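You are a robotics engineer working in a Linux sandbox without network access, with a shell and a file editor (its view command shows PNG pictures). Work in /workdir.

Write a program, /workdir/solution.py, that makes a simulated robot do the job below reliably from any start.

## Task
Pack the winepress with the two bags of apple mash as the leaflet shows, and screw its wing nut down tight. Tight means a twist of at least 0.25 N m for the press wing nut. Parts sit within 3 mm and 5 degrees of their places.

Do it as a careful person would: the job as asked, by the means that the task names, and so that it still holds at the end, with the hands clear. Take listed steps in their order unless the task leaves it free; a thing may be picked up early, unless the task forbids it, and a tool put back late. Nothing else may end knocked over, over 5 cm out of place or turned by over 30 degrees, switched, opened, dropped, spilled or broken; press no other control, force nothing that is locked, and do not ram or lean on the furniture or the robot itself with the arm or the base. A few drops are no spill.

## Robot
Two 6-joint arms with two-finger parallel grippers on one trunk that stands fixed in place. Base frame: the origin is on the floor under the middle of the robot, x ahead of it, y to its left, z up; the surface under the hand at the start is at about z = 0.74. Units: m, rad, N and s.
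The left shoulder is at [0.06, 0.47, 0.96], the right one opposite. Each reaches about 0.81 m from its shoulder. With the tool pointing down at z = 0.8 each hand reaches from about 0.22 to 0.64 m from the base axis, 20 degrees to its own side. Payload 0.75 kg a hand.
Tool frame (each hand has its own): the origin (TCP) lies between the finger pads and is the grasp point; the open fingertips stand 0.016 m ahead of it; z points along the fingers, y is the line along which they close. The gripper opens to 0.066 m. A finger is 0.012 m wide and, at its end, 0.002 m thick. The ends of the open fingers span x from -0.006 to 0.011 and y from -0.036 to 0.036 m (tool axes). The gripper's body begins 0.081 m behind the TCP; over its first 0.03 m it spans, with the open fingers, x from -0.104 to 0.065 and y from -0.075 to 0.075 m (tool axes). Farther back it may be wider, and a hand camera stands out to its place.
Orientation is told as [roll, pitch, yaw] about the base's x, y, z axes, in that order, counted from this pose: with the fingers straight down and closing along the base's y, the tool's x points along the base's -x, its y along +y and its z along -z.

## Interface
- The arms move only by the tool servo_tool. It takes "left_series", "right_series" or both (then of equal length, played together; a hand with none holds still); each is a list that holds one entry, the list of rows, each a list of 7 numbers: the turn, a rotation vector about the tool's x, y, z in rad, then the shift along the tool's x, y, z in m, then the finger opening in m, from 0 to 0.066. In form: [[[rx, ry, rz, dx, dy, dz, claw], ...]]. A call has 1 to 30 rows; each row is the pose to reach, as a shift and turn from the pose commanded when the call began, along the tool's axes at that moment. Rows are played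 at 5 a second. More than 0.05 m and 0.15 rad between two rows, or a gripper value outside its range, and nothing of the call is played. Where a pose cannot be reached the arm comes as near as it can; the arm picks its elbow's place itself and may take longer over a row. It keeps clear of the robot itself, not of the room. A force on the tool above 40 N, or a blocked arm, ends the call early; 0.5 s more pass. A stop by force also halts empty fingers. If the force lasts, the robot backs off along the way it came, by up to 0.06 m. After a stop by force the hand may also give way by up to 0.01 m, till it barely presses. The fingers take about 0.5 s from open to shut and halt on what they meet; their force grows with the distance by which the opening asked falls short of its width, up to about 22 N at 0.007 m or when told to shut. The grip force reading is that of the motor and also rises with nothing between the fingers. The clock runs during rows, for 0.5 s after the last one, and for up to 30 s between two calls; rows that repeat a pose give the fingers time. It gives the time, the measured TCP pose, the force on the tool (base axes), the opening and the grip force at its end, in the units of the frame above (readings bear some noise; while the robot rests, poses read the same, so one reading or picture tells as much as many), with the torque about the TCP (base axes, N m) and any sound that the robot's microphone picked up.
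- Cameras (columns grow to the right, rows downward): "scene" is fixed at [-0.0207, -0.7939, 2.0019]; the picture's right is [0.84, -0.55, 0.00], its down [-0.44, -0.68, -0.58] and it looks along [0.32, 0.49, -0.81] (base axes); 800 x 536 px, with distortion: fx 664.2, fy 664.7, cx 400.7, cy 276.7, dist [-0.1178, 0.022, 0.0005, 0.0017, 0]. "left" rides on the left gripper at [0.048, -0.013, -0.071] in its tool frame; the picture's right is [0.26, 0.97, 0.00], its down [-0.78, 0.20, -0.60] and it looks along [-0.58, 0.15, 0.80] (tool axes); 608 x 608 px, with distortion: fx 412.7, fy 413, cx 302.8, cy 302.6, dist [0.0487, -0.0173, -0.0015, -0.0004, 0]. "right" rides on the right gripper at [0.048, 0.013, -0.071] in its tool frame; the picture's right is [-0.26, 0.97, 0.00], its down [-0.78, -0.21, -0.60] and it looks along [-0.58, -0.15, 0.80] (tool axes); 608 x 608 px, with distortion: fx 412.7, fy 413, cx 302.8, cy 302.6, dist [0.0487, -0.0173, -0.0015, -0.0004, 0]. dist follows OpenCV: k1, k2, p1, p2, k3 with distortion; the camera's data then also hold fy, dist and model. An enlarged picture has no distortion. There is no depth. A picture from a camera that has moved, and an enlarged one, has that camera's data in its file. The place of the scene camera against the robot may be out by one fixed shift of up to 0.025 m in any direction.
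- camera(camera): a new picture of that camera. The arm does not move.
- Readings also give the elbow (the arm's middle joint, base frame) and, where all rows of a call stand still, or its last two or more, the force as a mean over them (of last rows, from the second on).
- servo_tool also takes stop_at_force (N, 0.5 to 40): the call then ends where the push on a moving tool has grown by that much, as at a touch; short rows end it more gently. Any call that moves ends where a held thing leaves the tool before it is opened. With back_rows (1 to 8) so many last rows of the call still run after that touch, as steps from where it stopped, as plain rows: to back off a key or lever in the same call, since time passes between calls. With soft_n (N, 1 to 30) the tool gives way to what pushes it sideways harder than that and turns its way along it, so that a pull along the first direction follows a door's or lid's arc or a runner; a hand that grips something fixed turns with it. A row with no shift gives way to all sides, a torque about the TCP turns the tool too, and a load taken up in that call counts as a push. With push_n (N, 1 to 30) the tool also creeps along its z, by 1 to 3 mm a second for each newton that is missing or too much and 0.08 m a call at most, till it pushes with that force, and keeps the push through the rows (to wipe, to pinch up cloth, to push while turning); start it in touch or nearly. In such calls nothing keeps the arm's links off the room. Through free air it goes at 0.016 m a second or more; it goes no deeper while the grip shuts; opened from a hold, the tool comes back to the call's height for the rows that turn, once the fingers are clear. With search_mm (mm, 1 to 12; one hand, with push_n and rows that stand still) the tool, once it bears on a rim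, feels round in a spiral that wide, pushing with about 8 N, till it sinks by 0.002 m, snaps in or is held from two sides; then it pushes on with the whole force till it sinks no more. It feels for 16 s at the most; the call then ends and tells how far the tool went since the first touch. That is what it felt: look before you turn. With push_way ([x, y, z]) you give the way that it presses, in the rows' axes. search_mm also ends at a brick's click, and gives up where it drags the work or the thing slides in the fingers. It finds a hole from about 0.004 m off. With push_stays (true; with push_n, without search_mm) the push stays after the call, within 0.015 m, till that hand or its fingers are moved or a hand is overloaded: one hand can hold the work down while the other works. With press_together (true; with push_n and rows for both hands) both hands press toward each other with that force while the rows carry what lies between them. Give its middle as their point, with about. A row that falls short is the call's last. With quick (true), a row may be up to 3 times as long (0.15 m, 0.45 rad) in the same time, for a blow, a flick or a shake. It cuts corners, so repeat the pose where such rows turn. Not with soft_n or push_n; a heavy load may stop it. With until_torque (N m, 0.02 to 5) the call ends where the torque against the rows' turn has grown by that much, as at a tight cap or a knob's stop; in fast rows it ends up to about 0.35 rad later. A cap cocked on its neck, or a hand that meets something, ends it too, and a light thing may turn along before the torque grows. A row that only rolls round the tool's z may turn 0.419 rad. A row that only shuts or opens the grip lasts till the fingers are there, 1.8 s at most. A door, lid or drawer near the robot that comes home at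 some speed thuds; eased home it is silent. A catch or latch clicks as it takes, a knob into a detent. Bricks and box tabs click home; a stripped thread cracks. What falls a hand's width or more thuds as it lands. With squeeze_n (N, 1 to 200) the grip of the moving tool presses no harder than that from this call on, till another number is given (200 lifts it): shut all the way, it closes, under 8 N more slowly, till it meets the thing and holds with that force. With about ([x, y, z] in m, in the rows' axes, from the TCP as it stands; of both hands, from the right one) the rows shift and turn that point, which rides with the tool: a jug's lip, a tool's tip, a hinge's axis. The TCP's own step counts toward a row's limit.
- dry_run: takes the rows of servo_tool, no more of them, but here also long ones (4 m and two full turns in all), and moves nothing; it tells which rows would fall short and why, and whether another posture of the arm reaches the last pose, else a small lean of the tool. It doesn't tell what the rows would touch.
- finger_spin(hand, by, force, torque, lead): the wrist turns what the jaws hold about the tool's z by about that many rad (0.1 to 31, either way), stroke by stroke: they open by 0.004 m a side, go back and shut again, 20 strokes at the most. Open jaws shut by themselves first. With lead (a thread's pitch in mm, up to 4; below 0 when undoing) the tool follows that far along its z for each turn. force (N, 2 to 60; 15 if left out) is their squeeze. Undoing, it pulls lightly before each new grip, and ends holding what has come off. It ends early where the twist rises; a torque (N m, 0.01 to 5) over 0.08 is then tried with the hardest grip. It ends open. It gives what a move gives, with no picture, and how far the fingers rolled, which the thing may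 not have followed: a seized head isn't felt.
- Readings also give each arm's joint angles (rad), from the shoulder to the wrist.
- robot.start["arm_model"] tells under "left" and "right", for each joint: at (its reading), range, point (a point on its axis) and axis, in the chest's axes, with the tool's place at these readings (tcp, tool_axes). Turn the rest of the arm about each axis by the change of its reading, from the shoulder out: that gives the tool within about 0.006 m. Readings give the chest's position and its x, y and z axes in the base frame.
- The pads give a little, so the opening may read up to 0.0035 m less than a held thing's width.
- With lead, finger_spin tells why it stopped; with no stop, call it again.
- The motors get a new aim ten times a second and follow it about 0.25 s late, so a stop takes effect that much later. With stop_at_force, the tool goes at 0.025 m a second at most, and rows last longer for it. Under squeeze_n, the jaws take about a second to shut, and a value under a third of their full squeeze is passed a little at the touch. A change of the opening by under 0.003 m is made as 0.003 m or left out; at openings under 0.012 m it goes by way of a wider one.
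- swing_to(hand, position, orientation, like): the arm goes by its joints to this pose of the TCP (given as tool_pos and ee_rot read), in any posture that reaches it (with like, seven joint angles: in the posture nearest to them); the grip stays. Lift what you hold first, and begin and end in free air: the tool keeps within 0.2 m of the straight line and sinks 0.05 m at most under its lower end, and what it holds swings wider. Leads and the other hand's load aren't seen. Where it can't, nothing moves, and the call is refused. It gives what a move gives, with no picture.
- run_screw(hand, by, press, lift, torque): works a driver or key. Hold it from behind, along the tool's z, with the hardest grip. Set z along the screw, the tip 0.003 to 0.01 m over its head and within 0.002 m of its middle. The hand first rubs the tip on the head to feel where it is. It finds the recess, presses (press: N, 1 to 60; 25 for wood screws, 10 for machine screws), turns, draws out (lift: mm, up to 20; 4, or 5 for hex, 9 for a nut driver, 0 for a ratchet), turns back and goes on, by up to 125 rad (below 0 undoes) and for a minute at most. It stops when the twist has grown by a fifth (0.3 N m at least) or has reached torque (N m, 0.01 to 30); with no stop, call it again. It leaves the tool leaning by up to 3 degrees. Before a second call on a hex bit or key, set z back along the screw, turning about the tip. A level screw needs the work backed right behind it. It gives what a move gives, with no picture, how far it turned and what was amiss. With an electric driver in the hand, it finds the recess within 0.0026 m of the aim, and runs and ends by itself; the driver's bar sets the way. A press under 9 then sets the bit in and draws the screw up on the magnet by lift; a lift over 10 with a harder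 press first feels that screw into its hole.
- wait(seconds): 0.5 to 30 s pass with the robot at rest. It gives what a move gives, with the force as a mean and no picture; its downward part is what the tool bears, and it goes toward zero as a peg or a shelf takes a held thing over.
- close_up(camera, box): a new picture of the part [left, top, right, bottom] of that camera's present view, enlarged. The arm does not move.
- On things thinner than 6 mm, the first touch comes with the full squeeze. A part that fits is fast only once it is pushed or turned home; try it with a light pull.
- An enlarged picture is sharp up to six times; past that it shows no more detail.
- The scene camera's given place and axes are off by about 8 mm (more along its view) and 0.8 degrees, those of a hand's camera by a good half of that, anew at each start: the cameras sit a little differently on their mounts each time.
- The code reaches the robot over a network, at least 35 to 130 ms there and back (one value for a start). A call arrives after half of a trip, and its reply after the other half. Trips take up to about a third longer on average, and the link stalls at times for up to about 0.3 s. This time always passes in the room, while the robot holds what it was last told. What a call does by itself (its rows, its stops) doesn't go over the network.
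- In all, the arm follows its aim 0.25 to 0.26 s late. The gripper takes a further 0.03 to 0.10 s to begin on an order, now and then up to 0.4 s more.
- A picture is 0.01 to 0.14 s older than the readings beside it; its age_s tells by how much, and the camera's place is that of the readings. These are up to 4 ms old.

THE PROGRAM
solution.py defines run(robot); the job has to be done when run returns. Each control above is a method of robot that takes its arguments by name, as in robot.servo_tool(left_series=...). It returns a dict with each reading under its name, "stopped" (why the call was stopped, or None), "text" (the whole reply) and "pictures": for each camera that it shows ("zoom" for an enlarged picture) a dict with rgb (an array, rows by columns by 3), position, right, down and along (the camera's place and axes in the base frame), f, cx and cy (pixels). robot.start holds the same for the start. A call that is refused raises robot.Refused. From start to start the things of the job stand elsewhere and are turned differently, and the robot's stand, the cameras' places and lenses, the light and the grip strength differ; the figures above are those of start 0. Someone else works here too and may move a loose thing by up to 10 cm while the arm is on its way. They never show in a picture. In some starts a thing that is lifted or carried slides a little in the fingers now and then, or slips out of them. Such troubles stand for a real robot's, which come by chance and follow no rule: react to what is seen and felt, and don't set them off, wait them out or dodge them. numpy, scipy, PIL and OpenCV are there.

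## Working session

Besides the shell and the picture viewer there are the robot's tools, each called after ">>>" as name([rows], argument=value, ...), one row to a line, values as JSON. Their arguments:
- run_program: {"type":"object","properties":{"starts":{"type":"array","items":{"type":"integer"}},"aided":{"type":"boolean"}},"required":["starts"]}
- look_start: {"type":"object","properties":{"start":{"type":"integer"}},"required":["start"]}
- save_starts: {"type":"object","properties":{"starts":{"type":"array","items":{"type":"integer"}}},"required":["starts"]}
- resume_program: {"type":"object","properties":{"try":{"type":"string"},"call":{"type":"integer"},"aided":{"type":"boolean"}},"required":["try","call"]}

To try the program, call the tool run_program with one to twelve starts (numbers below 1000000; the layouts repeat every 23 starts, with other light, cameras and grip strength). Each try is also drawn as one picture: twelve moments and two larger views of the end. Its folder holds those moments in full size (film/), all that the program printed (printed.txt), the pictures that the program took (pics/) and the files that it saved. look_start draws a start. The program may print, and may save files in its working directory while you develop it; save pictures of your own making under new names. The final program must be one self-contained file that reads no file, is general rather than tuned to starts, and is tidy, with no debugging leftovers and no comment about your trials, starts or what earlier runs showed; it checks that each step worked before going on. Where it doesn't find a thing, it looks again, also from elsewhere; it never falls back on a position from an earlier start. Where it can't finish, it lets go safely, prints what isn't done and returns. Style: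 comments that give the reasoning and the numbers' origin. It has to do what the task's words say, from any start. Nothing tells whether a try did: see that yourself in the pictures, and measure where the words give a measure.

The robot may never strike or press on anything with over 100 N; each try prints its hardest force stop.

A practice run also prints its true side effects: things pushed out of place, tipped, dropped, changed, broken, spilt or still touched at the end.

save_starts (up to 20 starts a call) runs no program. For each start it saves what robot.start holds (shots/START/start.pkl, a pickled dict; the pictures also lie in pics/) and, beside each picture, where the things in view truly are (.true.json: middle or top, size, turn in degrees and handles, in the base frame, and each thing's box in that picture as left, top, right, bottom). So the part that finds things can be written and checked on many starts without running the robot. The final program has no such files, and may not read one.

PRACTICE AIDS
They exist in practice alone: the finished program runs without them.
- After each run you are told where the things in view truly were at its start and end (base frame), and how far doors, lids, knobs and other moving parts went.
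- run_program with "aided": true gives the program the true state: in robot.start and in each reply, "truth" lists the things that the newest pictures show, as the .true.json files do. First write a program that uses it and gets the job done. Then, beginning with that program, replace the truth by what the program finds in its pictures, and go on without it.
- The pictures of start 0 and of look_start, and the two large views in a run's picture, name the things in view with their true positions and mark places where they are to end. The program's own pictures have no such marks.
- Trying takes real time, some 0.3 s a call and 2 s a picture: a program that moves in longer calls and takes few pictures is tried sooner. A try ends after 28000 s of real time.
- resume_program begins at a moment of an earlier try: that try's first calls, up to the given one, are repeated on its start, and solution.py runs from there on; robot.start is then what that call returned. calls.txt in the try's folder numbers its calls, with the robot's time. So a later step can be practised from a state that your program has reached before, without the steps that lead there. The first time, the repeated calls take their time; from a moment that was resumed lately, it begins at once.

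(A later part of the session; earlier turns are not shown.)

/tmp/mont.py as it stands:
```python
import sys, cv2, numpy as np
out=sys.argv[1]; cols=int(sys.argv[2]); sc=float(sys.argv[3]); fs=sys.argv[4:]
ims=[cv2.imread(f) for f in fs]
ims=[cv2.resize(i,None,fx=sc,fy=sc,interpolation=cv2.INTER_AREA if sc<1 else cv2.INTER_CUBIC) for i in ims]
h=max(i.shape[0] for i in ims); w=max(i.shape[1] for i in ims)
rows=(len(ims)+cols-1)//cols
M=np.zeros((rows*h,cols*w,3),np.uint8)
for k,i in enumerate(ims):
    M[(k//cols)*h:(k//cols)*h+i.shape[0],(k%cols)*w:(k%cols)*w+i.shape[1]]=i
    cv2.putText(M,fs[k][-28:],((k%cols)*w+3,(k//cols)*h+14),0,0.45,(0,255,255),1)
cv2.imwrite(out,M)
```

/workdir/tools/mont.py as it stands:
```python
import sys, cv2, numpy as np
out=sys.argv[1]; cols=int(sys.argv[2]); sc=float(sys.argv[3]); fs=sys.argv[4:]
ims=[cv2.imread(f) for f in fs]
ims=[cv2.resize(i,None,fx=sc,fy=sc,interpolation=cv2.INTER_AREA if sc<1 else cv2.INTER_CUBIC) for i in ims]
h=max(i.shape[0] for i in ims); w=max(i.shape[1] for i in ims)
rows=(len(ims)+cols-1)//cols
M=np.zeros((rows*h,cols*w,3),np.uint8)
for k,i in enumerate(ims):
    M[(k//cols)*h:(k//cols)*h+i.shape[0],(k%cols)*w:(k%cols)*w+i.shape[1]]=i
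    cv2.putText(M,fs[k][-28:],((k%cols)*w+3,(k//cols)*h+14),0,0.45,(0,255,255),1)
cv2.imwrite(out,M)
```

```bash
cd /workdir && cat src/70_bench.py
```

```text
# ---------------------------------------------------------------- knowing where everything is

def spread_of(across, up, tilt, yaw):
    return np.array([across * MM, across * MM, up * MM, tilt * DEG, tilt * DEG, yaw * DEG])


def as_hiders(bodies):
    return [Body(body.shape, body.pose) for body in bodies]


def loosen(views, spot):
    """Let a fit correct these hand cameras by what the arm's model may be out, a hand's length away."""
    for view in views:
        view.camera.expect(view.camera.guess, spread_of(1.5, 1.5, 0.3, 0.3), pose(spot))


class Bench:
    """The work top as the program knows it. The press, where the scene camera first sees it, fixes
    the frame; each arm is then calibrated against the press."""

    def __init__(self, robot):
        self.robot, self.arms = robot, [Arm(robot, name) for name in ("left", "right")]
        self.arms[0].twin, self.arms[1].twin = self.arms[::-1]
        self.scene = Node(stated_pose(robot.start["pictures"]["scene"]))
        self.fixtures, self.things, self.chance = [], [], np.random.default_rng(0)
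        self.mishaps, self.lost = [], []        # spots at which something went wrong, and parts lost sight of

    def bodies(self, without=()):
        return self.fixtures + [thing for thing in self.things if thing not in without]

    def room(self, arm, without=(), alone=True):
        return Room(arm, self.bodies([*without, arm.load]) + ([] if alone else arm.twin.bodies()), self.area)

    # -- moving about

    def travel(self, arm, goal, berth=WIDE):
        arm.fix, arm.watching = np.eye(4), False
        for q in self.room(arm, alone=False).route(goal, berth):
            arm.follow([q], 0.35 if arm.load else 0.8)

    def park(self, arm):
        if abs(arm.goal - arm.parked).max() > 0.1:
            self.travel(arm, arm.parked)

    def viewpoints(self, arm, spot, distances, berth, also=()):
        """Clear postures in which the hand's camera sees a spot, above the fingers in its picture."""
        count, chance, room = 1500, self.chance, self.room(arm, alone=False)
        away = unit(chance.normal(0, 0.6, (count, 3)) + UP + unit(arm.base[:3, 3] - spot) * 0.6)
        right = unit(np.cross(away, chance.normal(size=(count, 3))))
        cameras = pose(spot + away * chance.uniform(*distances, (count, 1)),
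                       np.stack([right, np.cross(right, away), -away], -1) @ about(0, -14 * DEG))
        tools = cameras @ inv(arm.mount)
        q = arm.joints(tools)[(strain(arm, [tools, tools]) < 0.5) & (tools[:, 2, 2] < -0.4)][:160]
        room.bodies += also
        return q[room.clearance(q, arm.opening, fine=False, far=berth + MM) > berth] if len(q) else q

    def watch(self, arm, targets):
        """One picture tells a held part's distance poorly, and the fingers hide much of it. So post the
        other hand where it sees most of the part at these poses, and across this hand's line of sight."""
        watcher, shape, tools = arm.twin, arm.load.shape, targets @ inv(arm.grip)
        hands = [arm.bodies(arm.joints(tool)) for tool in (*tools, backed(tools[-1], LOOK))]
        spot, points = apply(targets[-1], shape.middle), shape.cloud(shape.radius / 5)
        watcher.opening = WIDE_OPEN
        options = self.viewpoints(watcher, spot, (0.17, 0.27), 0.025, sum(hands, []))

        def merit(q):
            eye = (watcher.tool(q) @ watcher.mount)[:3, 3]
            shown = [np.mean(trace([Body(shape, at), *hand, *self.bodies([arm.load])], eye, unit(apply(at, points) - eye))[1] == 0)
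                     for at, hand in list(zip(targets, hands))[-2:]]
            return sum(shown) * norm(np.cross(unit(eye - spot), unit((tools[-1] @ arm.mount)[:3, 3] - spot))) / norm(eye - spot)

        if len(options):
            self.travel(watcher, max(options, key=merit))
            watcher.watching = True

    # -- pictures

    def overview(self, sharp=False):
        """The scene camera's view; a sharp one is pieced together from four enlarged quarters."""
        whole = self.robot.camera(camera="scene")["pictures"]["scene"]
        height, width = whole["rgb"].shape[:2]
        boxes = [[int(v) for v in (x * width, y * height, (x + 0.51) * width, (y + 0.51) * height)]
                 for x in (0, 0.49) for y in (0, 0.49)] if sharp else []
        view = stitched(whole, [self.robot.close_up(camera="scene", box=box)["pictures"]["zoom"] for box in boxes], self.scene)
        view.blockers = [body for arm in self.arms for body in arm.bodies()]
        view.gain = view.focal * MM / (self.scene.pose[2, 3] - TABLE) * 0.8
        return view

    def clear_overview(self):
        """A sharp one of the whole top. A parked arm that still hides some of it gets out of the way meanwhile."""
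        eye, spots = self.scene.pose[:3, 3], np.stack(np.meshgrid(np.arange(0.22, 0.8, 0.03), np.arange(-0.6, 0.6, 0.03), TABLE), -1)
        in_the_way = [arm for arm in self.arms if trace(arm.bodies(), eye, unit(spots.reshape(-1, 3) - eye))[1].max() >= 0]
        for arm in in_the_way:
            arm.follow(arm.retreat)
        view = self.overview(sharp=True)
        for arm in in_the_way:
            arm.follow([arm.retreat[0], arm.parked])
        return view

    def look(self, arm, spot):
        """The hand camera's view, from where the arm's model puts it."""
        view = View(self.robot.camera(camera=arm.name)["pictures"][arm.name], Node(arm.tool() @ arm.mount))
        view.riders, view.blockers = arm.fingers(inv(arm.mount)), arm.twin.bodies()
        view.gain = view.focal * MM / max(norm(spot - view.camera.pose[:3, 3]), 0.09)
        return view

    def refit(self, views, spot, across, thing=None, within=0.16):
        """Fit the loose parts near a spot to the hand's views. The arm's own error is taken up by
        the parts, so that they are right as seen from this hand."""
        near = [t for t in self.things if t is thing or not t.place and norm(t.middle - spot) < within]
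        for t in near:
            t.expect(t.pose, spread_of(across, 1.3, 0.5, across) if t.upright and not self.held(t) else spread_of(*[across] * 4))
        every = fit(views, self.bodies(), (2 * across, across, 2))
        for t in near:
            count, share = support(every, t)
            t.expect(t.pose if count > 25 and share > t.least_share else t.guess)
        return every

    def locate(self, thing, views, across):
        count, share = support(self.refit(views, thing.middle, across, thing), thing)
        if count < 12 or share < thing.least_share:
            self.lose(thing)
            raise Trouble(f"the {thing.kind.name} is not where it was")

    def views_of_press(self, arm, doubtful=None):
        """This hand's view and the watching one's, their cameras corrected against the press. The arm's model
        is good to about 0.7 mm at the fingertips. The parts in the press may have been nudged, so they are fitted too."""
        lookers, views = [arm] + [arm.twin] * arm.twin.watching, []
        for looker, slack in zip(lookers, (0.7, 1.5)):
            looker.fix = np.eye(4)
            spot = apply(arm.tool(), PAD)
            views.append(self.look(looker, spot))
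            views[-1].camera.expect(views[-1].camera.pose, spread_of(slack, slack, 0.25, 0.25), pose(spot))
        seated = {t: t.pose for t in self.things if t.place and t.resting and t is not doubtful}
        for t, before in seated.items():
            t.expect(t.inspected, spread_of(1.2, 0.05, 0.05, 1))
            t.pose = before
        others = as_hiders(t for t in self.things if t not in seated and t is not arm.load)
        if arm.load:                    # seen by both cameras, it ties them together
            others.append(Body(arm.load.shape, arm.tool() @ arm.grip, spread_of(2, 2, 2, 2), arm.load.rough))
        every = fit(views, [*self.fixtures, *seated, *others], (5, 2))
        for t, before in seated.items():
            count, share = support(every, t)
            t.expect(t.pose if count > 60 and share > 0.7 else before)
        arm.fix = views[0].camera.pose @ inv(views[0].camera.guess)
        for view in views:
            view.camera.expect(view.camera.pose)
        return views

    def see_load(self, arm, views):
        """Find how the held part lies in the hand. The pads fix it across the closing line, but it may slide
        along them and pivot. It is expected where it was last known for sure, unless another pose is plainly better."""
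        tool, load, sure = arm.tool(), arm.load, len(views) > 1
        hiders = as_hiders(self.bodies([load]))

        def tried(start, slack, reaches):
            body = Body(load.shape, tool @ arm.gripped, rough=load.rough)
            body.expect(body.pose, np.array([slack * MM, 0.7 * MM, slack * MM, DEG, 1.5 * slack * DEG, 2 * DEG]), tool @ pose(PAD))
            body.pose = tool @ start
            count, share = support(fit(views, [body] + hiders, reaches), body)
            return share * min(count / 20, 1), inv(tool) @ body.pose

        share, grip = tried(arm.grip, 2.5 if sure else 1.5, (4, 1.5))
        if share < min(arm.grip_seen - 0.06, 0.85):
            pivots = [pose(PAD) @ pose(rot=about(1, angle * DEG)) @ pose(-PAD) @ arm.grip for angle in (0, 10, -10, 20, -20)]
            other = max((tried(start, 5, (10, 5, 1.5)) for start in pivots), key=lambda result: result[0])
            if other[0] > max(share + 0.06, 0.62):
                (share, grip), sure = other, True
        if share > 0.5:
            arm.grip, arm.grip_seen, arm.gripped = grip, share, grip if sure else arm.gripped
        load.expect(tool @ arm.grip)
        return share > 0.5

    def inspect(self, thing, views):
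        """Fit a part that has been put in: once level on its seat, which gives the sharper answer,
        and once free. It rests on its seat unless the free fit matches clearly better."""
        seated = flat(*thing.middle[:2], thing.place.frame[2, 3], yaw_of(thing.pose)) @ pose(-thing.shape.middle * (1, 1, 0))
        results = []
        for at, spread, bonus in ((seated, spread_of(3, 0.1, 0.1, 3), 0.1), (thing.pose, spread_of(3, 3, 3, 3), 0)):
            thing.expect(at, spread)
            results.append((support(fit(views, self.bodies(), (7, 3, 1.5)), thing)[1] + bonus, bonus > 0, thing.pose))
        share, level, at = max(results, key=lambda result: result[0])
        thing.expect(at)
        thing.inspected = at
        thing.resting = level or thing.kind is NUTS and at[2, 3] < seated[2, 3]      # it may be some way down its thread
        if share < 0.6:
            self.lose(thing)
        return share >= 0.6

    def undisturbed(self):
        """Whether the scene camera shows no bare table where a loose part should lie."""
        view = self.overview()
        # The scene camera's error moves the outlines by some millimetres, so only table well clear of anything counts.
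        green = ndimage.minimum_filter(colour_chances(view.rgb)[..., GREEN], int(12 * view.gain) | 1)
        for thing in (t for t in self.things if not t.place and t.kind is not PINS):
            pixels = view.project(apply(thing.pose, thing.shape.cloud(9 * MM)))
            pixels = pixels[view.inside(pixels)]
            pixels = pixels[trace([thing] + view.hiders, self.scene.pose[:3, 3], view.rays(pixels))[1] == 0].round().astype(int)
            if len(pixels) > 10 and green[pixels[:, 1], pixels[:, 0]].mean() > 0.55:
                return False
        return True

    # -- when something is not where it was

    def missing(self, kind):
        return kind.count - sum(thing.kind is kind for thing in self.things)

    def held(self, thing):
        return any(arm.load is thing for arm in self.arms)

    def lose(self, thing):
        if self.held(thing):
            return
        self.things.remove(thing)
        self.mishaps.append(thing.middle)
        self.lost.append(thing)
        for pin in [t for t in self.things if thing.kind is HOLDERS and t.kind is PINS and norm(t.middle - thing.middle) < 0.05]:
            self.things.remove(pin)

    def survey(self):
        """Strike out the loose parts that the scene camera no longer shows, then look for all that
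        is missing: where it was last seen, where the scene camera hints, and all round the press."""
        for arm in self.arms:
            self.park(arm)
        view, ring = self.clear_overview(), [about(2, angle) @ (0.15, 0, 0) for angle in np.arange(6) * 60 * DEG]
        for thing in [t for t in self.things if not t.place and t.kind is not PINS]:
            trial = Body(thing.shape, thing.pose, spread_of(5, 1, 1, 4), thing.rough)
            count, share = support(fit([view], [trial] + as_hiders(self.bodies([thing])), (8, 4)), trial)
            if count > 12 and share < 0.6:
                self.lose(thing)
        evidence, seen = Evidence(view, self.bodies(), self.area), []
        top = apply(self.press.pose, (0, 0, 0.13))
        hints = [spot for kind in filter(self.missing, KINDS) for spot in evidence.leads(kind.shape)]
        below = [np.r_[spot[:2], TABLE + 0.02] for spot in self.mishaps]
        if any(norm((spot - top)[:2]) < 0.16 and spot[2] > TABLE + 0.06 for spot in self.mishaps):
            self.check_press()
        for spot in hints[:1] + below + hints[1:] + [top, *apply(self.press.pose, ring)]:
            if any(map(self.missing, KINDS)) and all(norm(spot - other) > 0.05 for other in seen):
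                self.examine(spot)
                seen.append(spot)
        self.mishaps, self.lost = [], [thing for thing in self.lost if self.missing(thing.kind)]

    def look_round(self, spot, distances):
        """Up to three views of a spot: from above, and from two sides that differ as much as may be."""
        offers = []
        for arm in self.arms:
            arm.opening = WIDE_OPEN
            options = self.viewpoints(arm, spot, distances, 0.035)
            sides = unit((arm.tool(options) @ arm.mount)[:, :3, 3] - spot)
            steep = sides[:, 2] > min(0.72, np.median(np.r_[sides[:, 2], 0]))
            offers.append((np.sum(sides[:, 2] > 0.72) - 100 * norm(arm.base[:3, 3] - spot), arm, options[steep], sides[steep]))
        _, arm, options, sides = max(offers, key=lambda offer: offer[0])
        self.park(arm.twin)
        views = []
        for _ in range(min(len(options), 3)):
            used = [unit(view.camera.pose[:3, 3] - spot) for view in views]
            self.travel(arm, options[(np.minimum(norm(sides[:, None] - used).min(1), 0.7) if used else sides[:, 2]).argmax()])
            views.append(self.look(arm, spot))
        return views

    def check_press(self):
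        """Measure the parts in the press once more, now from above and with no hand in the way."""
        spot = apply(self.press.pose, (0, 0, 0.13))
        views = self.look_round(spot, (0.19, 0.25))
        self.inspect_all(views, spot)
        for thing in self.things:
            thing.checked = True

    def inspect_all(self, views, spot):
        seated = [t for t in self.things if t.place and t.kind is not NUTS]
        for t in seated:
            t.expect(t.pose, spread_of(2, 0.1, 0.1, 2) if t.resting else spread_of(3, 3, 3, 3))
        loosen(views, spot)
        every = fit(views, self.fixtures + seated + as_hiders(t for t in self.things if t not in seated), (6, 3, 1.5))
        for view in views:
            view.camera.expect(view.camera.pose)
        plain = [t for t in seated if support(every, t)[0] > (40 if t.kind is PINS else 120)]
        for t in seated:
            t.expect(t.pose if t in plain else t.guess)
        for t in plain:
            self.inspect(t, views)

    def examine(self, spot):
        """Add the missing parts that lie near a spot."""
        views = self.look_round(spot, (0.24, 0.32))
        if views:
            self.refit(views, spot, 5)
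            self.add_missing(views, spot)

    def add_missing(self, views, spot):
        for kind in KINDS:
            for _ in range(self.missing(kind)):
                thing = kind is PINS and self.pin_in_hole(views) or self.make_out(kind, views, spot)
                if thing is None:
                    break
                self.things.append(thing)
                for place in self.vacancies(kind):
                    if offset(kind.shape, thing.pose, place.target(place.nearest_turn(thing.pose))) < (18 if kind is NUTS else 12) * MM:
                        thing.place = place
                        self.inspect(thing, views)
                        break

    def vacancies(self, kind):
        return [p for places in self.steps for p in places if p.kind is kind and not any(t.place is p for t in self.things)]

    def pin_in_hole(self, views):
        """A pin not yet known that stands in the holder or the baskets' sockets, where only its head shows, or None."""
        holes = [t.pose @ hole for t in self.things for hole in HOLES if t.kind is HOLDERS]
        holes += [place.target(place.turns[0]) for place in self.vacancies(PINS) if not self.vacancies(BASKETS)]
        for pin in (Thing(PINS, at) for at in holes):
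            if all(norm(pin.middle - t.middle) > 0.02 for t in self.things if t.kind is PINS):
                pin.expect(pin.pose, spread_of(3, 3, 3, 3), pose(pin.middle))
                count, share = support(fit(views, [pin] + as_hiders(self.bodies()), (7, 4, 2)), pin)
                pin.expect(pin.pose)
                if count > 40 and share > pin.least_share:
                    return pin
        return None

    def make_out(self, kind, views, spot):
        """The part of this kind that the views show near a spot, lying in any attitude, or None."""
        shape, hiders = kind.shape, as_hiders(self.bodies())
        evidences = [Evidence(view, hiders, self.area) for view in views]
        usual = [place.target(place.turns[0]) for place in self.vacancies(kind)] + [t.pose for t in self.lost if t.kind is kind]
        flips = [pose(shape.middle, about(axis, np.pi)) @ pose(-shape.middle) for axis in range(3)]

        def tried(at):
            thing = Thing(kind, at)
            thing.expect(at, spread_of(6, 6, 8, 8), pose(thing.middle))
            loosen(views, thing.middle)
            count, share = support(fit(views, [thing] + hiders, (9, 4, 2)), thing)
            points = apply(thing.pose, shape.cloud(shape.radius / 9))[None].astype(np.float32)
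            sound = (gaps_to(points[0, :, None], hiders, MM) < -4 * MM).mean() < 0.2
            stray = sum(evidence.cover(shape, points)[0] for evidence in evidences) / (len(views) * shape.radius ** 2)
            for view in views:
                view.camera.expect(view.camera.guess)
            likely = sound and stray > 0.05
            return count * (share - 0.4) * (1 if likely else 0.01), thing, likely and count * (share - 0.6) > 8

        starts = [settled(shape, at) for at in tumbled(shape, evidences, spot, self.chance)]
        starts += [at for at in usual if norm(at[:3, 3] - spot) < 0.2]
        best = max((tried(at) for at in starts), key=lambda result: result[0])
        # The best may still be the wrong way round, or caught on a neighbouring edge.
        jolts = [step(self.chance.normal(0, (0.08 * shape.radius,) * 3 + (0.08, 0.08, 0.2))) for _ in range(10)]
        for change in flips + jolts:
            best = max(best, tried(settled(shape, best[1].pose @ change)), key=lambda result: result[0])
        _, thing, plain = best
        at = thing.pose @ flips[0] if kind.two_faced and thing.pose[2, 2] < 0 else thing.pose
        middle = apply(at, shape.middle)
        if at[2, 2] > np.cos(5 * DEG) and abs(at[2, 3] - TABLE) < 8 * MM:
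            at = pose(middle, about(2, yaw_of(at))) @ pose(-shape.middle)
        thing.expect(at)
        return thing if plain else None

    # -- at the start

    def set_up(self):
        for arm in self.arms:
            arm.anchor()
            arm.follow([arm.parked])
        view = self.clear_overview()
        self.area = table_area(view)
        self.find_fixtures(view)
        self.steps = leaflet_steps(self.press.pose)
        self.find_parts(view)
        views = [view]
        for arm in self.arms:
            self.see_fingers(arm)
            views += self.calibrate(arm)
            self.park(arm)
        # The hands' views also put the loose parts right, and through them the scene camera.
        self.scene.expect(self.scene.pose, spread_of(10, 15, 1, 1.5), self.press.pose)
        for across in (7, 4):
            self.refit(views, self.press.pose[:3, 3], across, within=1.0)
        self.scene.expect(self.scene.pose)
        self.area = table_area(view)

    def find_fixtures(self, view):
        evidence = Evidence(view, [], self.area)
        found = evidence.matches(PRESS, tries=3)
        if not found or found[0][0] < 0.3:
            raise Trouble("the press is not in sight")
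        # Its three feet fit in three ways; the spout and the rib tell which is right.
        options = [Body(PRESS, found[0][1] @ flat(yaw=yaw), spread_of(8, 0.01, 0.01, 8), 0.3 * MM) for yaw in (0, 120 * DEG, -120 * DEG)]
        self.press = max(options, key=lambda body: np.prod(support(fit([view], [body], (12, 6, 4)), body)))
        self.press.expect(self.press.pose)
        evidence.account_for([self.press])
        self.fixtures = [self.press] + [Body(LEAFLET, at) for _, at in evidence.matches(LEAFLET, tries=3)[:1]]

    def find_parts(self, view):
        """The parts that stand upright on the table. The surest go first, and what they account
        for is no longer mistaken for a piece of their neighbours in the second round."""
        for least in (0.45, 0.25):
            evidence, found = Evidence(view, self.bodies(), self.area), []
            hiders = as_hiders(self.bodies())
            for kind in filter(self.missing, KINDS[:-1]):
                shape = FULL_HOLDER if kind is HOLDERS else kind.shape
                for score, at in evidence.matches(shape, kind.period)[:kind.count + 3]:
                    body = Body(shape, at, spread_of(5, 0.01, 0.01, 6), kind.rough)
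                    count, share = support(fit([view], [body] + hiders, (8, 4)), body)
                    found += [(score * share, kind, body.pose)] if count * (share - 0.6) > 3 else []
            for merit, kind, at in sorted(found, key=lambda match: -match[0] * match[1].shape.radius ** 0.5):
                points = apply(at, kind.shape.cloud(9 * MM))[:, None].astype(np.float32)
                if merit > least and self.missing(kind) and (gaps_to(points, self.bodies(), MM) < 0).mean() < 0.1:
                    self.things.append(Thing(kind, at))
        self.things += [Thing(PINS, thing.pose @ hole) for thing in self.things if thing.kind is HOLDERS for hole in HOLES]

    def see_fingers(self, arm):
        """Where the camera sits on the hand, from how it sees the fingertips at two openings."""
        for opening in (0.024, WIDE_OPEN):
            arm.set_fingers(opening)
            view = self.look(arm, arm.tool()[:3, 3])
            tool = arm.tool()
            tips = arm.fingers(tool, FINGER_TIPS, rough=0.3 * MM)
            view.riders, view.blockers = [], arm.fingers(tool, FINGER_ROOTS)
            results = []
            for depth in (0, 8 * MM, -8 * MM):
                view.camera.expect(tool @ arm.mount @ flat(z=depth), spread_of(7, 7, 0.7, 0.7))
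                _, share = support(fit([view], tips, (14, 8, 4, 1.5)), *tips)
                results.append((share, inv(tool) @ view.camera.pose, view.camera.information))
            share, mount, information = max(results, key=lambda result: result[0])
            if share > 0.7:
                arm.sightings.append((None, mount, information))
                arm.calibrate()

    def calibrate(self, arm):
        """Look at the press from postures that differ as much as may be. Until the first looks
        have told otherwise, the hand may be 6 degrees and several centimetres from its readings.
        Returns the views."""
        postures, views = [], []
        for _ in range(14):
            rough = len(postures) < 2
            berth = (0.09, 0.06, 0.04)[min(len(postures), 2)]
            spot = apply(self.press.pose, (0, 0, 0.07))
            options = self.viewpoints(arm, spot, (0.3, 0.45) if rough else (0.22, 0.4), berth)
            novelty = norm((options[:, None] - np.array(postures or [arm.goal])) * (2, 2, 2, 1, 1, 0.3)).min(1)
            self.travel(arm, options[novelty.argmax() if postures else novelty.argsort()[self.chance.integers(5)]], berth)
            view = self.look(arm, spot)
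            view.camera.expect(view.camera.pose, spread_of(*((30, 30, 6, 6) if rough else (10, 10, 2, 2))))
            align(view, self.bodies(), (14 if rough else 5) * DEG, (10 if rough else 3) * DEG)
            count, share = support(fit([view], self.fixtures + as_hiders(self.things), (25, 12, 5, 2)), self.press)
            if count > 100 and share > 0.55:
                arm.sightings.append((arm.q, view.camera.pose, view.camera.information))
                arm.calibrate()
                postures.append(arm.q)
                views.append(view)
            if len(postures) == 7:
                for q, view in zip(postures, views):
                    view.camera.expect(arm.tool(q) @ arm.mount)
                return views
        raise Trouble(f"the {arm.name} hand's camera does not make out the press")
```

```bash
cd /workdir && cat src/80_job.py
```

```text
# ---------------------------------------------------------------- the job

def squared_up(lay, grasp):
    """How a part that lay so between the open fingers lies once they have shut on the site of this
    grasp: centred between the pads and turned flat against them."""
    site, across = apply(lay @ grasp, PAD), lay[:3, :3] @ unit(grasp[:3, 1] * (1, 1, 0))
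    return pose(site * (1, 0, 1), turn(np.cross(across, (0, 1, 0)))) @ pose(-site) @ lay


def lined_up(thing, target):
    """The pose of a part once it is slid and turned to stand over a target; height and tilt stay."""
    now, then = (flat(*apply(at, thing.shape.middle * (1, 1, 0))[:2], 0, yaw_of(at)) for at in (thing.pose, target))
    return then @ inv(now) @ thing.pose


class Packer:
    """Brings the parts to their places, one at a time."""

    def __init__(self, bench):
        self.bench, self.twist = bench, None
        self.planner = self.errand = None
        self.detours = self.failures = 0        # since a part was last put in its place

    # -- one part

    def grasp(self, arm, thing, k):
        """Close in on a part, looking at it three times, and shut the fingers. Returns how it lies in the hand."""
        bench, kind = self.bench, thing.kind
        grasp, width = kind.grasps[k], kind.widths[k]

        def look():
            return bench.views_of_press(arm, thing) if thing.place else [bench.look(arm, thing.middle)]

        roomy = reach_gap(bench.room(arm, [thing], alone=False), kind, thing.pose, grasp, width + ROOMY) > 4 * MM
        arm.opening = min(width + (ROOMY if roomy else NARROW + 2 * MM), WIDE_OPEN)
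        bench.travel(arm, arm.joints(backed(thing.pose @ grasp, LOOK)))
        views = []
        for ahead, across in ((32 * MM, 7), (0, 3)):
            views += look()
            bench.locate(thing, views, across)
            arm.slide_to(backed(thing.pose @ grasp, ahead), within=1.2 * MM)
        bench.locate(thing, views + look(), 2)
        if norm(step_of(inv(thing.pose @ grasp) @ arm.tool())[:3]) > 1.5 * MM:
            arm.slide_to(thing.pose @ grasp, within=1.2 * MM)
        if arm.force[2] > BEARING:              # fingertips that stand on the table would dig in as they shut
            arm.slide_to(shifted(arm.tool(), 1.5 * MM * UP), 0.15, free=False)
        arm.set_fingers(0)
        if not -8 * MM < arm.width - width < 3 * MM or arm.width < EMPTY:
            thing.fumbles += 1
            raise Trouble(f"the fingers closed to {arm.width / MM:.0f} mm on the {kind.name}")
        lay = squared_up(inv(arm.tool()) @ thing.pose, grasp)
        # Which way up a fallen block lies, 22 or 24 mm wide, the fingers tell better than pictures.
        if kind is BLOCKS and kind.true[k] and (arm.width > 21.9 * MM) != (width > 23 * MM):
            lay = lay @ pose(BLOCK.middle, about(0, np.pi / 2)) @ pose(-BLOCK.middle)
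        return lay

    def hold(self, arm, thing, lay):
        arm.load, arm.grip, arm.gripped, arm.grip_seen = thing, lay, lay, 0.85
        self.errand, thing.place = thing.place, None

    def check_load(self, arm):
        """A black part may not stand out between the black fingers, so look again from higher up."""
        for _ in range(3):
            if self.bench.see_load(arm, [self.bench.look(arm, arm.tool()[:3, 3])]):
                return
            arm.slide_to(shifted(arm.tool(arm.goal), 12 * MM * UP), 0.2)
        raise Trouble(f"the {arm.load.kind.name} does not lie in the hand as it should")

    def take(self, arm, k, thing):
        self.bench.park(arm.twin)
        self.hold(arm, thing, self.grasp(arm, thing, k))
        # At full stretch the part's weight and the shoulder's friction together read like a touch.
        arm.slide_to(shifted(arm.tool(arm.goal), lift_of(thing.kind) * UP), 0.2, within=6 * MM, bearing=2 * BEARING)
        self.check_load(arm)

    def hand_over(self, giver, at, k):
        bench, taker = self.bench, giver.twin
        bench.travel(giver, giver.joints(at @ inv(giver.grip)))
        self.check_load(giver)
        lay = self.grasp(taker, giver.load, k)
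        self.hold(taker, self.let_go(giver, NARROW), lay)
        giver.slide_to(backed(giver.tool(giver.goal), LOOK), 0.25)
        self.check_load(taker)
        bench.park(giver)

    def guide(self, arm, target, within):
        """Bring the held part to a pose, correcting by what the cameras see there. Returns False
        if it has shifted in the fingers, as it does when it catches on something."""
        grip = arm.grip
        for _ in range(3):
            arm.slide_to(target @ inv(arm.grip), 0.2, within=0.7 * within)
            self.bench.see_load(arm, self.bench.views_of_press(arm))
            if offset(arm.load.shape, grip, arm.grip) > 4 * MM:
                return False
            if offset(arm.load.shape, arm.load.pose, lined_up(arm.load, target)) < within:
                break
        return True

    def entry(self, place, target):
        """Pins and boards have to find their way into the basket halves as these really stand."""
        middle, baskets = apply(target, place.kind.shape.middle), [t for t in self.bench.things if t.place and t.kind is BASKETS]
        if len(baskets) < 2 or place.kind not in (PINS, BOARDS):
            return target
        drifts = np.array([apply(t.pose @ inv(t.place.frame), middle) - middle for t in baskets]) * (1, 1, 0)
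        skew = np.cross([t.place.frame[:3, 0] for t in baskets], drifts).sum(0) / (2 * SOCKET[0] * MM)
        return pose(middle + drifts.mean(0), turn(skew * (place.kind is PINS))) @ pose(-middle) @ target

    def lead_in(self, arm, place, turned_by, way):
        """Follow the way into a place, going back one stage whenever the part catches."""
        stage = 0
        for _ in range(len(way) + 6):
            smooth = self.guide(arm, self.entry(place, place.target(turned_by, *way[stage])), 1.0 * MM if stage else 2.5 * MM)
            stage = stage + 1 if smooth else max(stage - 1, 0)
            if stage == len(way):
                return
        raise Trouble(f"the {place.kind.name} keeps catching on its way in")

    def lower(self, arm, target):
        """Lower the held part by 5 mm at a time, which pushes it lightly, till it is held up. Returns whether
        it is home. A pin whose prongs are over half in sinks by itself, so there the fingers needn't get right down."""
        high = (arm.tool() @ arm.grip)[2, 3] - target[2, 3]
        for _ in range(8):
            arm.slide_to(shifted(target, max(high - 5 * MM, -MM) * UP) @ inv(arm.grip), 0.15, free=False)
            before, high = high, (arm.tool() @ arm.grip)[2, 3] - target[2, 3]
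            if before < 4 * MM or before - high < 2 * MM:
                break
        self.bench.see_load(arm, self.bench.views_of_press(arm))
        return arm.load.pose[2, 3] - target[2, 3] < (10 if arm.load.kind is PINS else 4.5) * MM

    def press_home(self, arm, target):
        """Where the part is held up, circle with a light push; if that doesn't sink it, ease it off and line it up anew."""
        angles = np.linspace(0, 4 * np.pi, 17)[1:]
        loops = np.c_[np.cos(angles), np.sin(angles), np.zeros(16)] * np.sin(angles / 4)[:, None]
        for radius in (2 * MM, 3 * MM, 3 * MM, 4 * MM):
            if self.lower(arm, target):
                return
            pushed = max(arm.load.pose[2, 3] - target[2, 3] - 4 * MM, -MM) * UP
            arm.follow(arm.joints(np.array([shifted(target, pushed + shift) for shift in radius * loops]) @ inv(arm.grip)), 0.04, free=False)
            if self.lower(arm, target):
                return
            self.guide(arm, shifted(target, (arm.load.pose[2, 3] - target[2, 3] + 3 * MM) * UP), 0.7 * MM)
        raise Trouble(f"the {arm.load.kind.name} does not go home")

    def centre(self, arm, target):
        """Pressing home leaves a part a millimetre or two off. Ease it a hair off its seat and correct that."""
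        load, height = arm.load, arm.load.pose[2, 3] + 1.5 * MM
        for _ in range(4):
            wanted = lined_up(load, target)
            if offset(load.shape, load.pose, wanted) < 0.9 * MM:
                return
            arm.slide_to(shifted(wanted, (height - wanted[2, 3]) * UP) @ inv(arm.grip), 0.15, within=0.7 * MM)
            self.bench.see_load(arm, self.bench.views_of_press(arm))

    def let_go(self, arm, spare):
        thing, arm.load = arm.load, None
        thing.expect(arm.tool() @ arm.grip)
        arm.set_fingers(arm.width + 2 * MM + spare)
        return thing

    def start_thread(self, arm, place, turned_by):
        """Give the nut up to a quarter turn. If the arm is stopped in that, the nut is on its thread all the same."""
        for twist in np.arange(1, 7) * 15 * DEG:
            tool = place.target(turned_by - twist, 0, -3 * MM) @ inv(arm.grip)
            if arm.line(tool) is None or arm.line(backed(tool, LOOK), tool) is None:
                return
            try:
                arm.slide_to(tool, free=False)
            except Trouble:
                return arm.anchor()

    def put(self, arm, place, turned_by):
        bench, kind, way = self.bench, place.kind, place.kind.way
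        if self.errand is place:                # it was only lifted off its seat, to be put in anew
            way = [(0, lift_of(kind)), way[-1]]
        else:
            bench.travel(arm, arm.joints(place.target(turned_by, *way[0]) @ inv(arm.grip)))
        arm.load.expect(arm.tool() @ arm.grip)
        bench.watch(arm, np.array([place.target(turned_by, out, up) for out, up in (*way, (0, 0))]))
        bench.see_load(arm, bench.views_of_press(arm))
        self.lead_in(arm, place, turned_by, way)
        self.press_home(arm, self.entry(place, place.target(turned_by)))
        if kind is NUTS:
            self.start_thread(arm, place, turned_by)
        else:
            self.centre(arm, place.target(turned_by))
        self.leave(arm, place)
        self.detours = self.failures = 0

    def set_straight(self, arm, k, thing):
        """Slide a part that rests a little off its place."""
        bench, place = self.bench, thing.place
        bench.park(arm.twin)
        self.hold(arm, thing, self.grasp(arm, thing, k))
        bench.watch(arm, thing.pose[None])
        bench.see_load(arm, bench.views_of_press(arm))
        self.centre(arm, place.target(place.nearest_turn(thing.pose)))
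        self.leave(arm, place)

    def leave(self, arm, place):
        thing, views = self.let_go(arm, NARROW), []
        thing.place, thing.inspected, thing.resting, thing.checked = place, thing.pose, False, False
        thing.times_put += 1
        for back in (30 * MM, 40 * MM):
            arm.slide_to(backed(arm.tool(arm.goal), back), 0.25)
            views += self.bench.views_of_press(arm, thing)
        if not self.bench.inspect(thing, views):
            raise Trouble(f"the {thing.kind.name} is not seen in its place")

    def set_down(self, arm, rests):
        """Set the load down on the table in the first of these ways that can be done, if any."""
        bench, spots = self.bench, ((self.planner.stopover(arm, *rest), rest[1]) for rest in rests)
        at, fall = next((spot for spot in spots if spot[0] is not None), (None, None))
        if at is None:
            return False
        bench.travel(arm, arm.joints(shifted(at, LIFT * UP) @ inv(arm.grip)))
        bench.see_load(arm, [bench.look(arm, at[:3, 3])])
        arm.slide_to(shifted(at, 3 * MM * UP) @ inv(arm.grip), 0.2, within=2 * MM)
        arm.slide_to(shifted(at, -2 * MM * UP) @ inv(arm.grip), 0.15, free=False)
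        thing = self.let_go(arm, ROOMY - 2 * MM)
        thing.expect(at @ fall)
        arm.slide_to(backed(arm.tool(arm.goal), LOOK))
        if thing.upright and thing.kind is not PINS:
            bench.locate(thing, [bench.look(arm, thing.middle)], 4)
        else:
            bench.lose(thing)                   # it may have settled any way
        return True

    def deliver(self, arm):
        """Put the load in its place. If this hand can't, set it down for a better grasp or pass it on."""
        for _ in range(3):
            offer = self.planner.place(arm)
            if offer:
                return self.put(arm, *offer)
            self.detours += 1
            if self.set_down(arm, arm.load.kind.rests):
                return None
            offer = self.planner.meeting(arm)
            if offer is None:
                break
            self.hand_over(arm, *offer)
            arm = arm.twin
        raise Trouble(f"the {arm.load.kind.name} can't be brought to its place as it is held")

    def choose(self, things, places, limit):
        self.planner = Planner(self.bench, things, places, np.clip(2 * (self.failures - 1), 0, 5))
        return self.planner.pick(limit)

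    def shove(self, things):
        """Shove the first of these that a hand gets at. Returns whether there was one."""
        shoves = (Shove(self.bench, thing) for thing in things if not thing.place)
        shove = next((shove for shove in shoves if shove.offer), None)
        if shove:
            shove.carry_out()
        return shove is not None

    def bring_one(self, places):
        kind = places[0].kind
        things = [t for t in self.bench.things if t.kind is kind and t.place in (None, *places)]
        if not things:
            raise Trouble(f"no {kind.name} is in sight")
        if self.shove(t for t in things if t.fumbles > 2):
            return
        offer = self.choose(things, places, np.inf if self.detours else 7.5)
        if offer and offer[2].slides_home:
            self.set_straight(*offer)
        elif offer:
            self.take(*offer)
            self.deliver(offer[0])
        elif not self.shove(things):
            raise Trouble(f"no hand gets at a {kind.name}")

    def take_off(self, thing):
        """Take a part out of the press again, the way it went in, and set it down."""
        place, turned_by = thing.place, thing.place.nearest_turn(thing.pose)
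        if thing.kind is NUTS:
            self.twist = None
            Crank(self.bench, thing, -1).undo(place.frame[2, 3] + PITCH)
        offer = self.choose([thing], [place], 0)
        if offer is None:
            raise Trouble(f"no grasp gets the {thing.kind.name} out again")
        self.take(*offer)
        arm = offer[0]
        for out, up in (stage for stage in thing.kind.way[::-1] if stage[1] >= lift_of(thing.kind)):
            arm.slide_to(shifted(arm.tool(arm.goal), (place.target(turned_by, out, up) - thing.pose)[:3, 3]), 0.2)
            thing.expect(arm.tool(arm.goal) @ arm.grip)
        self.unload(arm)

    # -- after a mishap

    def draw_back(self, arm):
        """Get an empty hand clear of whatever it may be near, and park it."""
        if abs(arm.goal - arm.parked).max() > 0.1:
            if arm.width > EMPTY:
                arm.set_fingers(max(arm.opening, arm.width + NARROW))
            back = arm.line(backed(arm.tool(), 50 * MM))
            if back is not None:
                arm.follow(back[1:], 0.3)
            self.bench.park(arm)

    def unload(self, arm):
        """Lift the load clear and set it down: as it should rest, else as it hangs, else with the hand more upright."""
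        raised = arm.line(shifted(arm.tool(), lift_of(arm.load.kind) * UP))
        if raised is not None:
            arm.follow(raised[1:], 0.2)
        self.bench.see_load(arm, [self.bench.look(arm, arm.tool()[:3, 3])])
        fingers = arm.tool()[:3, 2]
        righting = unit(np.cross(UP, fingers)) * np.arccos(-fingers[2])
        hanging = [(turn(share * righting) @ arm.load.pose[:3, :3], np.eye(4)) for share in (0, 0.3, 0.6, 1)]
        if not self.set_down(arm, [*arm.load.kind.rests, *hanging]):
            raise Trouble(f"there is no free spot for the {arm.load.kind.name}")

    def free_hands(self):
        bench = self.bench
        for arm in bench.arms:
            if not arm.anchored:
                bench.mishaps.append(arm.tool()[:3, 3])
                arm.anchor()
            if arm.load:
                arm.set_fingers(0)
                if arm.width < EMPTY:
                    bench.lose(self.let_go(arm, 0))
        for arm in sorted(bench.arms, key=lambda arm: arm.load is not None):
            if arm.load:
                self.unload(arm)
            self.draw_back(arm)

    def recover(self):
        self.free_hands()
        self.bench.survey()

    # -- the whole job

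    def above(self, place):
        """The parts that later steps have put in, the last step's first."""
        index = next(index for index, step in enumerate(self.bench.steps) if place in step)
        return [t for step in self.bench.steps[:index:-1] for t in self.bench.things if t.place in step]

    def sits_well(self, thing):
        """A fresh part is held to about half the tolerance, since later steps may nudge it. One that has others
        on it is held to what the pictures' own error leaves; for a pin, which is small, that is less.
        The more often it was put, the more is let pass."""
        above = self.above(thing.place)
        if any(t.kind is not PINS for t in above):
            share = 0.7 if thing.kind is PINS else min(0.78 + 0.03 * len(above), 0.92)
            return thing.place.miss(thing.inspected) < share + 0.03 * thing.times_put
        return thing.resting and thing.place.miss(thing.pose, fresh=True) < 0.45 + 0.1 * thing.times_put

    def open_places(self):
        """Those of the first step that has any."""
        steps = ([p for p in step if not any(t.place is p and self.sits_well(t) for t in self.bench.things)] for step in self.bench.steps)
        return next(filter(None, steps), [])

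    def screw_down(self):
        for thing in self.bench.things:
            thing.checked = False
        self.twist = Crank(self.bench, next(t for t in self.bench.things if t.kind is NUTS), 1).screw_down()

    def see_to(self, places):
        """Pins are always within reach, and they leave a basket half play enough to slide it.
        Anything else that lies on a faulty part has to come off first."""
        kind, above = places[0].kind, self.above(places[0])
        slight = all(any(t.place is p and t.slides_home and t.times_put < 4 for t in self.bench.things) for p in places)
        if not above or kind is PINS or slight and kind is BASKETS and above[0].kind is PINS:
            self.bring_one(places)
        else:
            self.take_off(above[0])

    def next_move(self):
        """Do what comes next, but first find what is lost and check each step that seems finished.
        Returns whether there was anything left to do."""
        bench = self.bench
        if bench.mishaps or any(map(bench.missing, KINDS)) or not bench.undisturbed():
            bench.survey()
        places = self.open_places()
        step = next((step for step in bench.steps if places and places[0] in step), [])
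        if any(t.place and not t.checked and t.place not in step and t.kind is not NUTS for t in bench.things):
            bench.check_press()
        elif places:
            self.see_to(places)
        elif self.twist:
            return False
        else:
            self.screw_down()
        return True

    def pack(self):
        """Make move after move, putting things in order after each mishap, for as long as there is hope."""
        shaken, most, moves = False, 0, 0
        while moves < 45:
            placed = sum(thing.place is not None for thing in self.bench.things)
            moves, most = (0, placed) if placed > most else (moves + 1, most)
            try:
                if shaken:
                    self.recover()
                elif not self.next_move():
                    return
                shaken = False
            except Trouble as trouble:
                print(f"Trying again: {trouble}.")
                shaken, self.failures = True, self.failures + 1
        raise Trouble("it did not work out after many tries")

    def stand_back(self):
        for _ in range(3):
            try:
                return self.free_hands()
            except Trouble as trouble:
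                print(f"Could not draw back: {trouble}.")

    def report(self):
        for places in self.bench.steps[:-1]:
            for place in places:
                if not any(t.place is place and t.resting and place.miss(t.inspected) < 1 for t in self.bench.things):
                    print(f"Not done: a {place.kind.name} is not in its place.")
        print(f"The wing nut is tight, at about {self.twist:.2f} N m." if self.twist else "Not done: the wing nut is not tight.")


def run(robot):
    bench, packer = Bench(robot), None
    try:
        bench.set_up()
        packer = Packer(bench)
        packer.pack()
    except Trouble as trouble:
        print(f"Stopping: {trouble}.")
    if packer:
        packer.stand_back()
        packer.report()
    else:
        print("Not done: nothing has been packed.")
```

```bash
cd /workdir && cat src/55_kinds.py; python3 tools/mont.py /tmp/m.png 2 0.6 runs/040_start231/f0249.jpg runs/040_start231/f0255.jpg runs/040_start231/f0261.jpg runs/040_start231/f0317.jpg; grep -n -B6 -A3 "does not lie" runs/040_start231/log.txt | cut -c1-220
```

```text
# ---------------------------------------------------------------- how each part is held and where it goes

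PAD = np.array([3.7, 0, 8]) * MM    # middle of the fingertips' gripping faces, in the tool's axes
DOWN = np.diag([-1.0, 1.0, -1.0])   # the tool's axes when it points down and closes along y


LEANS = np.r_[0, 10, -10, np.arange(20, 181, 8), -np.arange(20, 180, 8)]
ALONG_X, ALONG_Y, ALONG_Z = about(2, np.pi / 2), np.eye(3), about(0, np.pi / 2)     # ways for the fingers to close


class Kind:
    """A sort of part. `sites` are the places to pinch it: point and width in mm, way of closing
    and a cost; `spare` ones serve only when it has fallen over. At each site the hand may lean
    about the closing line, which clears the spindle and lengthens the reach, and face either way.
    `way` leads into the part's place: (outwards, upwards) in mm. `period` is the turn after which
    it looks alike; one that is `two_faced` also does so upside down. `rests` are the ways to set it
    down on the table: its attitude as it is let go, and how it moves on from there, in its own axes."""

    def __init__(self, name, shape, count, period, sites=(), spare=(), way=(), rough=0.3 * MM, two_faced=False,
                 rests=((np.eye(3), np.eye(4)),)):
        self.name, self.shape, self.count, self.period, self.rough = name, shape, count, period, rough
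        self.two_faced, self.rests = two_faced, rests
        self.way, rows = np.array(way) * MM, []
        for index, (point, width, axes, cost) in enumerate([*sites, *spare]):
            # Tipping the closing line as well makes the part turn as it is gripped: a last resort.
            for roll in (0,) if cost else (0, 14, -14, 25, -25, 34, -34):
                for lean in LEANS[abs(LEANS) <= 60] if roll else LEANS:
                    for flip in (0, np.pi):
                        rot = axes @ about(0, roll * DEG) @ about(1, lean * DEG) @ DOWN @ about(2, flip)
                        rows.append((pose((point + abs(roll) / 8 * UP) * MM, rot) @ pose(-PAD), axes[:, 1] * np.cos(flip),
                                     (width + abs(roll) / 4) * MM, cost + (4 + abs(roll) / 5 if roll else 0),
                                     index < len(sites) and abs(lean) <= 60, roll == 0))
        if rows:
            self.grasps, self.normals, self.widths, self.costs, self.usual, self.true = map(np.array, zip(*rows))


def bag_site(along, height):
    back = np.sqrt(53 ** 2 - max(abs(along) - 5, 0) ** 2)
    return ((9 + back) / 2, along, height), back - 9, ALONG_X, abs(along) / 20 + abs(height - 50) / 20


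def toppling(tilt):
    """A pin can't stand on the table. Let go at a tilt, it falls flat about the tips of its prongs."""
    tips, rise = np.array([0, 0, -24 * MM]), np.sign(tilt) * (3.7 - 2.2 * abs(np.sin(tilt * DEG))) * (abs(tilt) < 90) * MM
    return about(0, tilt * DEG), pose(tips, about(0, (90 * np.sign(tilt) - tilt) * DEG)) @ pose((0, rise, 0) - tips)


def flopping(tilt):
    """A nut held by the rim of its flange can't be set down level. Let go at a tilt, it falls about the opposite rim."""
    rim = np.array([0, -np.sign(tilt) * 34 * MM, 0])
    return about(0, tilt * DEG), pose(rim, about(0, -tilt * DEG)) @ pose(-rim)


def stave_site(angle, height, cost, thickness=9.9):
    return about(2, angle) @ (57.3 + thickness / 2, 0, height), thickness, about(2, angle) @ ALONG_X, cost


BAGS = Kind("bag", BAG, 2, 2 * np.pi, [bag_site(y, z) for y in (0, 16, -16, 21, -21) for z in (50, 56)],
            [bag_site(y, z) for y in (0, 21, -21) for z in (14, 34)], [(14, 40), (7, 6), (0, 4)], rough=0.9 * MM, two_faced=True)
# The fingers take a stave's top, where they stay above the bag and the outer one bears on the hoop.
BASKETS = Kind("basket half", BASKET, 2, 2 * np.pi, [stave_site(a, 86, round(abs(a) - 0.19, 1) * 1.5) for a in STAVES[1:-1]],
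               [stave_site(a, 8, 1 + abs(a), 7.7) for a in STAVES] + [stave_site(a, z, 2, 7.7) for a in STAVES[::7] for z in (42, 52)],
               [(9, 95), (9, 20), (0, 4)])
PINS = Kind("pin", PIN, 2, np.pi, [((0, 0, 13), 8, ALONG_Y, 0), ((0, 0, 12), 32, ALONG_X, 0.3)],
            [((0, y, z), width, axes, 1) for y in (5, -5) for z, width, axes in ((10, 32, ALONG_X), (10, 20, ALONG_Z))],
            [(0, 42), (0, 27)], rests=[toppling(side * tilt) for tilt in (90, 60, 25) for side in (1, -1)])
BOARDS = Kind("board", BOARD, 2, 2 * np.pi, [((28.3, y, 24.5), 17.7, ALONG_X, abs(y) / 25) for y in (0, 12, -12, 22, -22)],
              [((32, 0, 6), 46, ALONG_X, 1)] + [((x, y, 7), 14, ALONG_Z, 1) for x, y in ((48, 0), (10, 26), (10, -26))],
              [(14, 30), (-1.1, 18), (-0.6, 4)])
BLOCKS = Kind("block", BLOCK, 4, np.pi, [((x, 0, 14), 24, ALONG_Y, (x / 22) ** 2) for x in (0, 14, -14, 22, -22, 31, -31)],
              [((x, y, 11), 22, ALONG_Z, 0.5) for x in (22, -22, 32, -32) for y in (2, -2)], [(8, 25), (0, 4)], two_faced=True)
NUTS = Kind("wing nut", NUT, 1, np.pi, [((0, 0, 22), 31.2, about(2, a * DEG), abs(a) / 30) for a in (0, 15, -15, 30, -30)],
            [((x, 0, 22), 13, ALONG_Y, 5) for x in (42, -42)] + [((0, y, 3.3), 6.7, ALONG_Z, 1) for y in (27, -27)],
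            [(0, 28), (0, 11)], rests=[flopping(tilt) for tilt in (0, 45, -45)])
HOLDERS = Kind("pin holder", HOLDER, 1, np.pi)
KINDS = (BASKETS, BAGS, HOLDERS, BOARDS, NUTS, BLOCKS, PINS)      # the bulkiest first


class Thing(Body):
    """A loose part. `place` is the place in the press that it has been put to, if any, and `inspected`
    its pose there as last measured with care."""

    def __init__(self, kind, at):
        super().__init__(kind.shape, at, rough=kind.rough)
        self.kind, self.place, self.inspected = kind, None, at
        self.times_put = self.fumbles = 0
        self.resting = self.checked = False

    @property
    def middle(self):
        return apply(self.pose, self.shape.middle)

    @property
    def slides_home(self):
        return self.place is not None and self.resting and self.place.miss(self.pose) < 2

    @property
    def least_share(self):
        """Of its edges that must show for it to count as seen. A pin's head loses up to half in its own shadow."""
        return 0.4 if self.kind is PINS else 0.55

    @property
    def upright(self):
        return self.pose[2, 2] > np.cos(12 * DEG)


class Place:
    """Where a part belongs: a frame whose x points away from the spindle, and the turns about its z at
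    which the part is right. It may be aimed a little off that, by `lead`: mm along x and y, and degrees."""

    def __init__(self, kind, frame, turns=(0,), lead=(0, 0, 0)):
        self.kind, self.frame, self.turns, self.lead = kind, frame, np.array(turns, float), np.multiply(lead, (MM, MM, DEG))

    def target(self, turned_by, out=0.0, up=0.0, aimed=True):
        x, y, yaw = aimed * self.lead
        return self.frame @ flat(out + x, y, up, turned_by + yaw)

    def nearest_turn(self, at):
        return self.turns[abs(wrap(self.turns - yaw_of(inv(self.frame) @ at))).argmin()]

    def miss(self, at, fresh=False):
        """How far a part at this pose is from the place, as a share of the 3 mm and 5 degrees allowed. A `fresh`
        one is judged by where it was aimed, and a fresh basket half by 2.5 degrees, lest the pins miss its
        sockets. The nut needs no such check: the spindle centres it."""
        target, middle = self.target(self.nearest_turn(at), aimed=fresh), self.kind.shape.middle
        shift = apply(at, middle) - apply(target, middle)
        turned_by = norm(turn_of((inv(target) @ at)[:3, :3])) * (2 if fresh and self.kind is BASKETS else 1)
        return (self.kind is not NUTS) * max(norm(shift) / (3 * MM), turned_by / (5 * DEG))


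def leaflet_steps(press):
    """The places, step by step as the leaflet has them. The heights are those of the parts piled
    up: platform 64, bags 68, boards 30, blocks 22; the baskets stand on the tray's floor. A board is aimed
    outwards, lest the next one land on its edge. As the nut comes tight, its flange drags the upper blocks
    clockwise, by up to 4 mm and 4 degrees, so they are aimed the other way."""
    def pair(kind, out, height, angle=0.0, **more):
        return [Place(kind, press @ flat(yaw=angle + half) @ flat(out * MM, 0, height * MM), **more) for half in (0, np.pi)]

    across = (np.pi / 2, -np.pi / 2)
    return [pair(BAGS, 0, 64), pair(BASKETS, 0, 56), pair(PINS, SOCKET[1], 146, np.pi / 2, turns=across),
            pair(BOARDS, 0, 132, lead=(0.6, 0, 0)), pair(BLOCKS, 28, 162, np.pi / 2, turns=across),
            pair(BLOCKS, 28, 184, turns=across, lead=(0, 1.5, 1.5)),
            [Place(NUTS, press @ flat(z=217 * MM), np.arange(24) * 15 * DEG)]]
184-[554 763]   locate f241 pin 48 0.71 err ?
185-[556 765]   locate f242 pin 109 0.77 err ?
186-[559 768]   locate f243 pin 224 0.67 err ?
187-[562 772]   load f249 False 0.85 slid <0.0 0.0 0.0 | 0.0 0.0 0.0> err ? f228 303 0.90 fix [ 0.2 -0.1  0.2] 0.10 w 6.6 F [-0.1 -0.1 -1.7]
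188-[564 774]   load f255 False 0.85 slid <0.0 0.0 0.0 | 0.0 0.0 0.0> err ?  w 6.6 F [ 1.  -0.5 -2.5]
189-[566 775]   load f261 False 0.85 slid <0.0 0.0 0.0 | 0.0 0.0 0.0> err ?  w 6.6 F [-0.4 -0.9 -3. ]
190:[567 777] TROUBLE f261 the pin does not lie in the hand as it should
191-[570 780]   load f267 False 0.85 slid <0.0 0.0 0.0 | 0.0 0.0 0.0> err ?  w 6.6 F [ 0.1  0.  -1.7]
192-[572 790]   load f273 False 0.85 slid <0.0 0.0 0.0 | 0.0 0.0 0.0> err ?  w 6.6 F [-0.8 -3.   0.4]
193-[576 797] LOSE pin [ 0.25 -0.08  0.74]
--
200-[595 840]   locate f309 pin 53 0.85 err ?
201-[601 846]   locate f310 pin 129 0.82 err ?
202-[607 852]   locate f311 pin 242 0.74 err ?
203-[610 856]   load f317 False 0.85 slid <0.0 -0.0 0.0 | 0.0 0.0 0.0> err ?  w 6.6 F [-0.7 -0.2 -1.8]
204-[612 858]   load f323 False 0.85 slid <0.0 -0.0 0.0 | 0.0 0.0 0.0> err ?  w 6.6 F [-0.4 -0.3 -2.1]
205-[614 860]   load f329 False 0.85 slid <0.0 -0.0 0.0 | 0.0 0.0 0.0> err ?  w 6.6 F [-0.1  0.3 -3.1]
206:[615 862] TROUBLE f329 the pin does not lie in the hand as it should
207-[618 865]   load f335 False 0.85 slid <0.0 -0.0 0.0 | 0.0 0.0 0.0> err ?  w 6.6 F [-0.1  1.1 -1.8]
208-[620 874]   load f341 False 0.85 slid <0.0 -0.0 0.0 | 0.0 0.0 0.0> err ?  w 6.6 F [0.6 0.5 1.3]
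209-[625 882] LOSE pin [ 0.34 -0.26  0.74]
```

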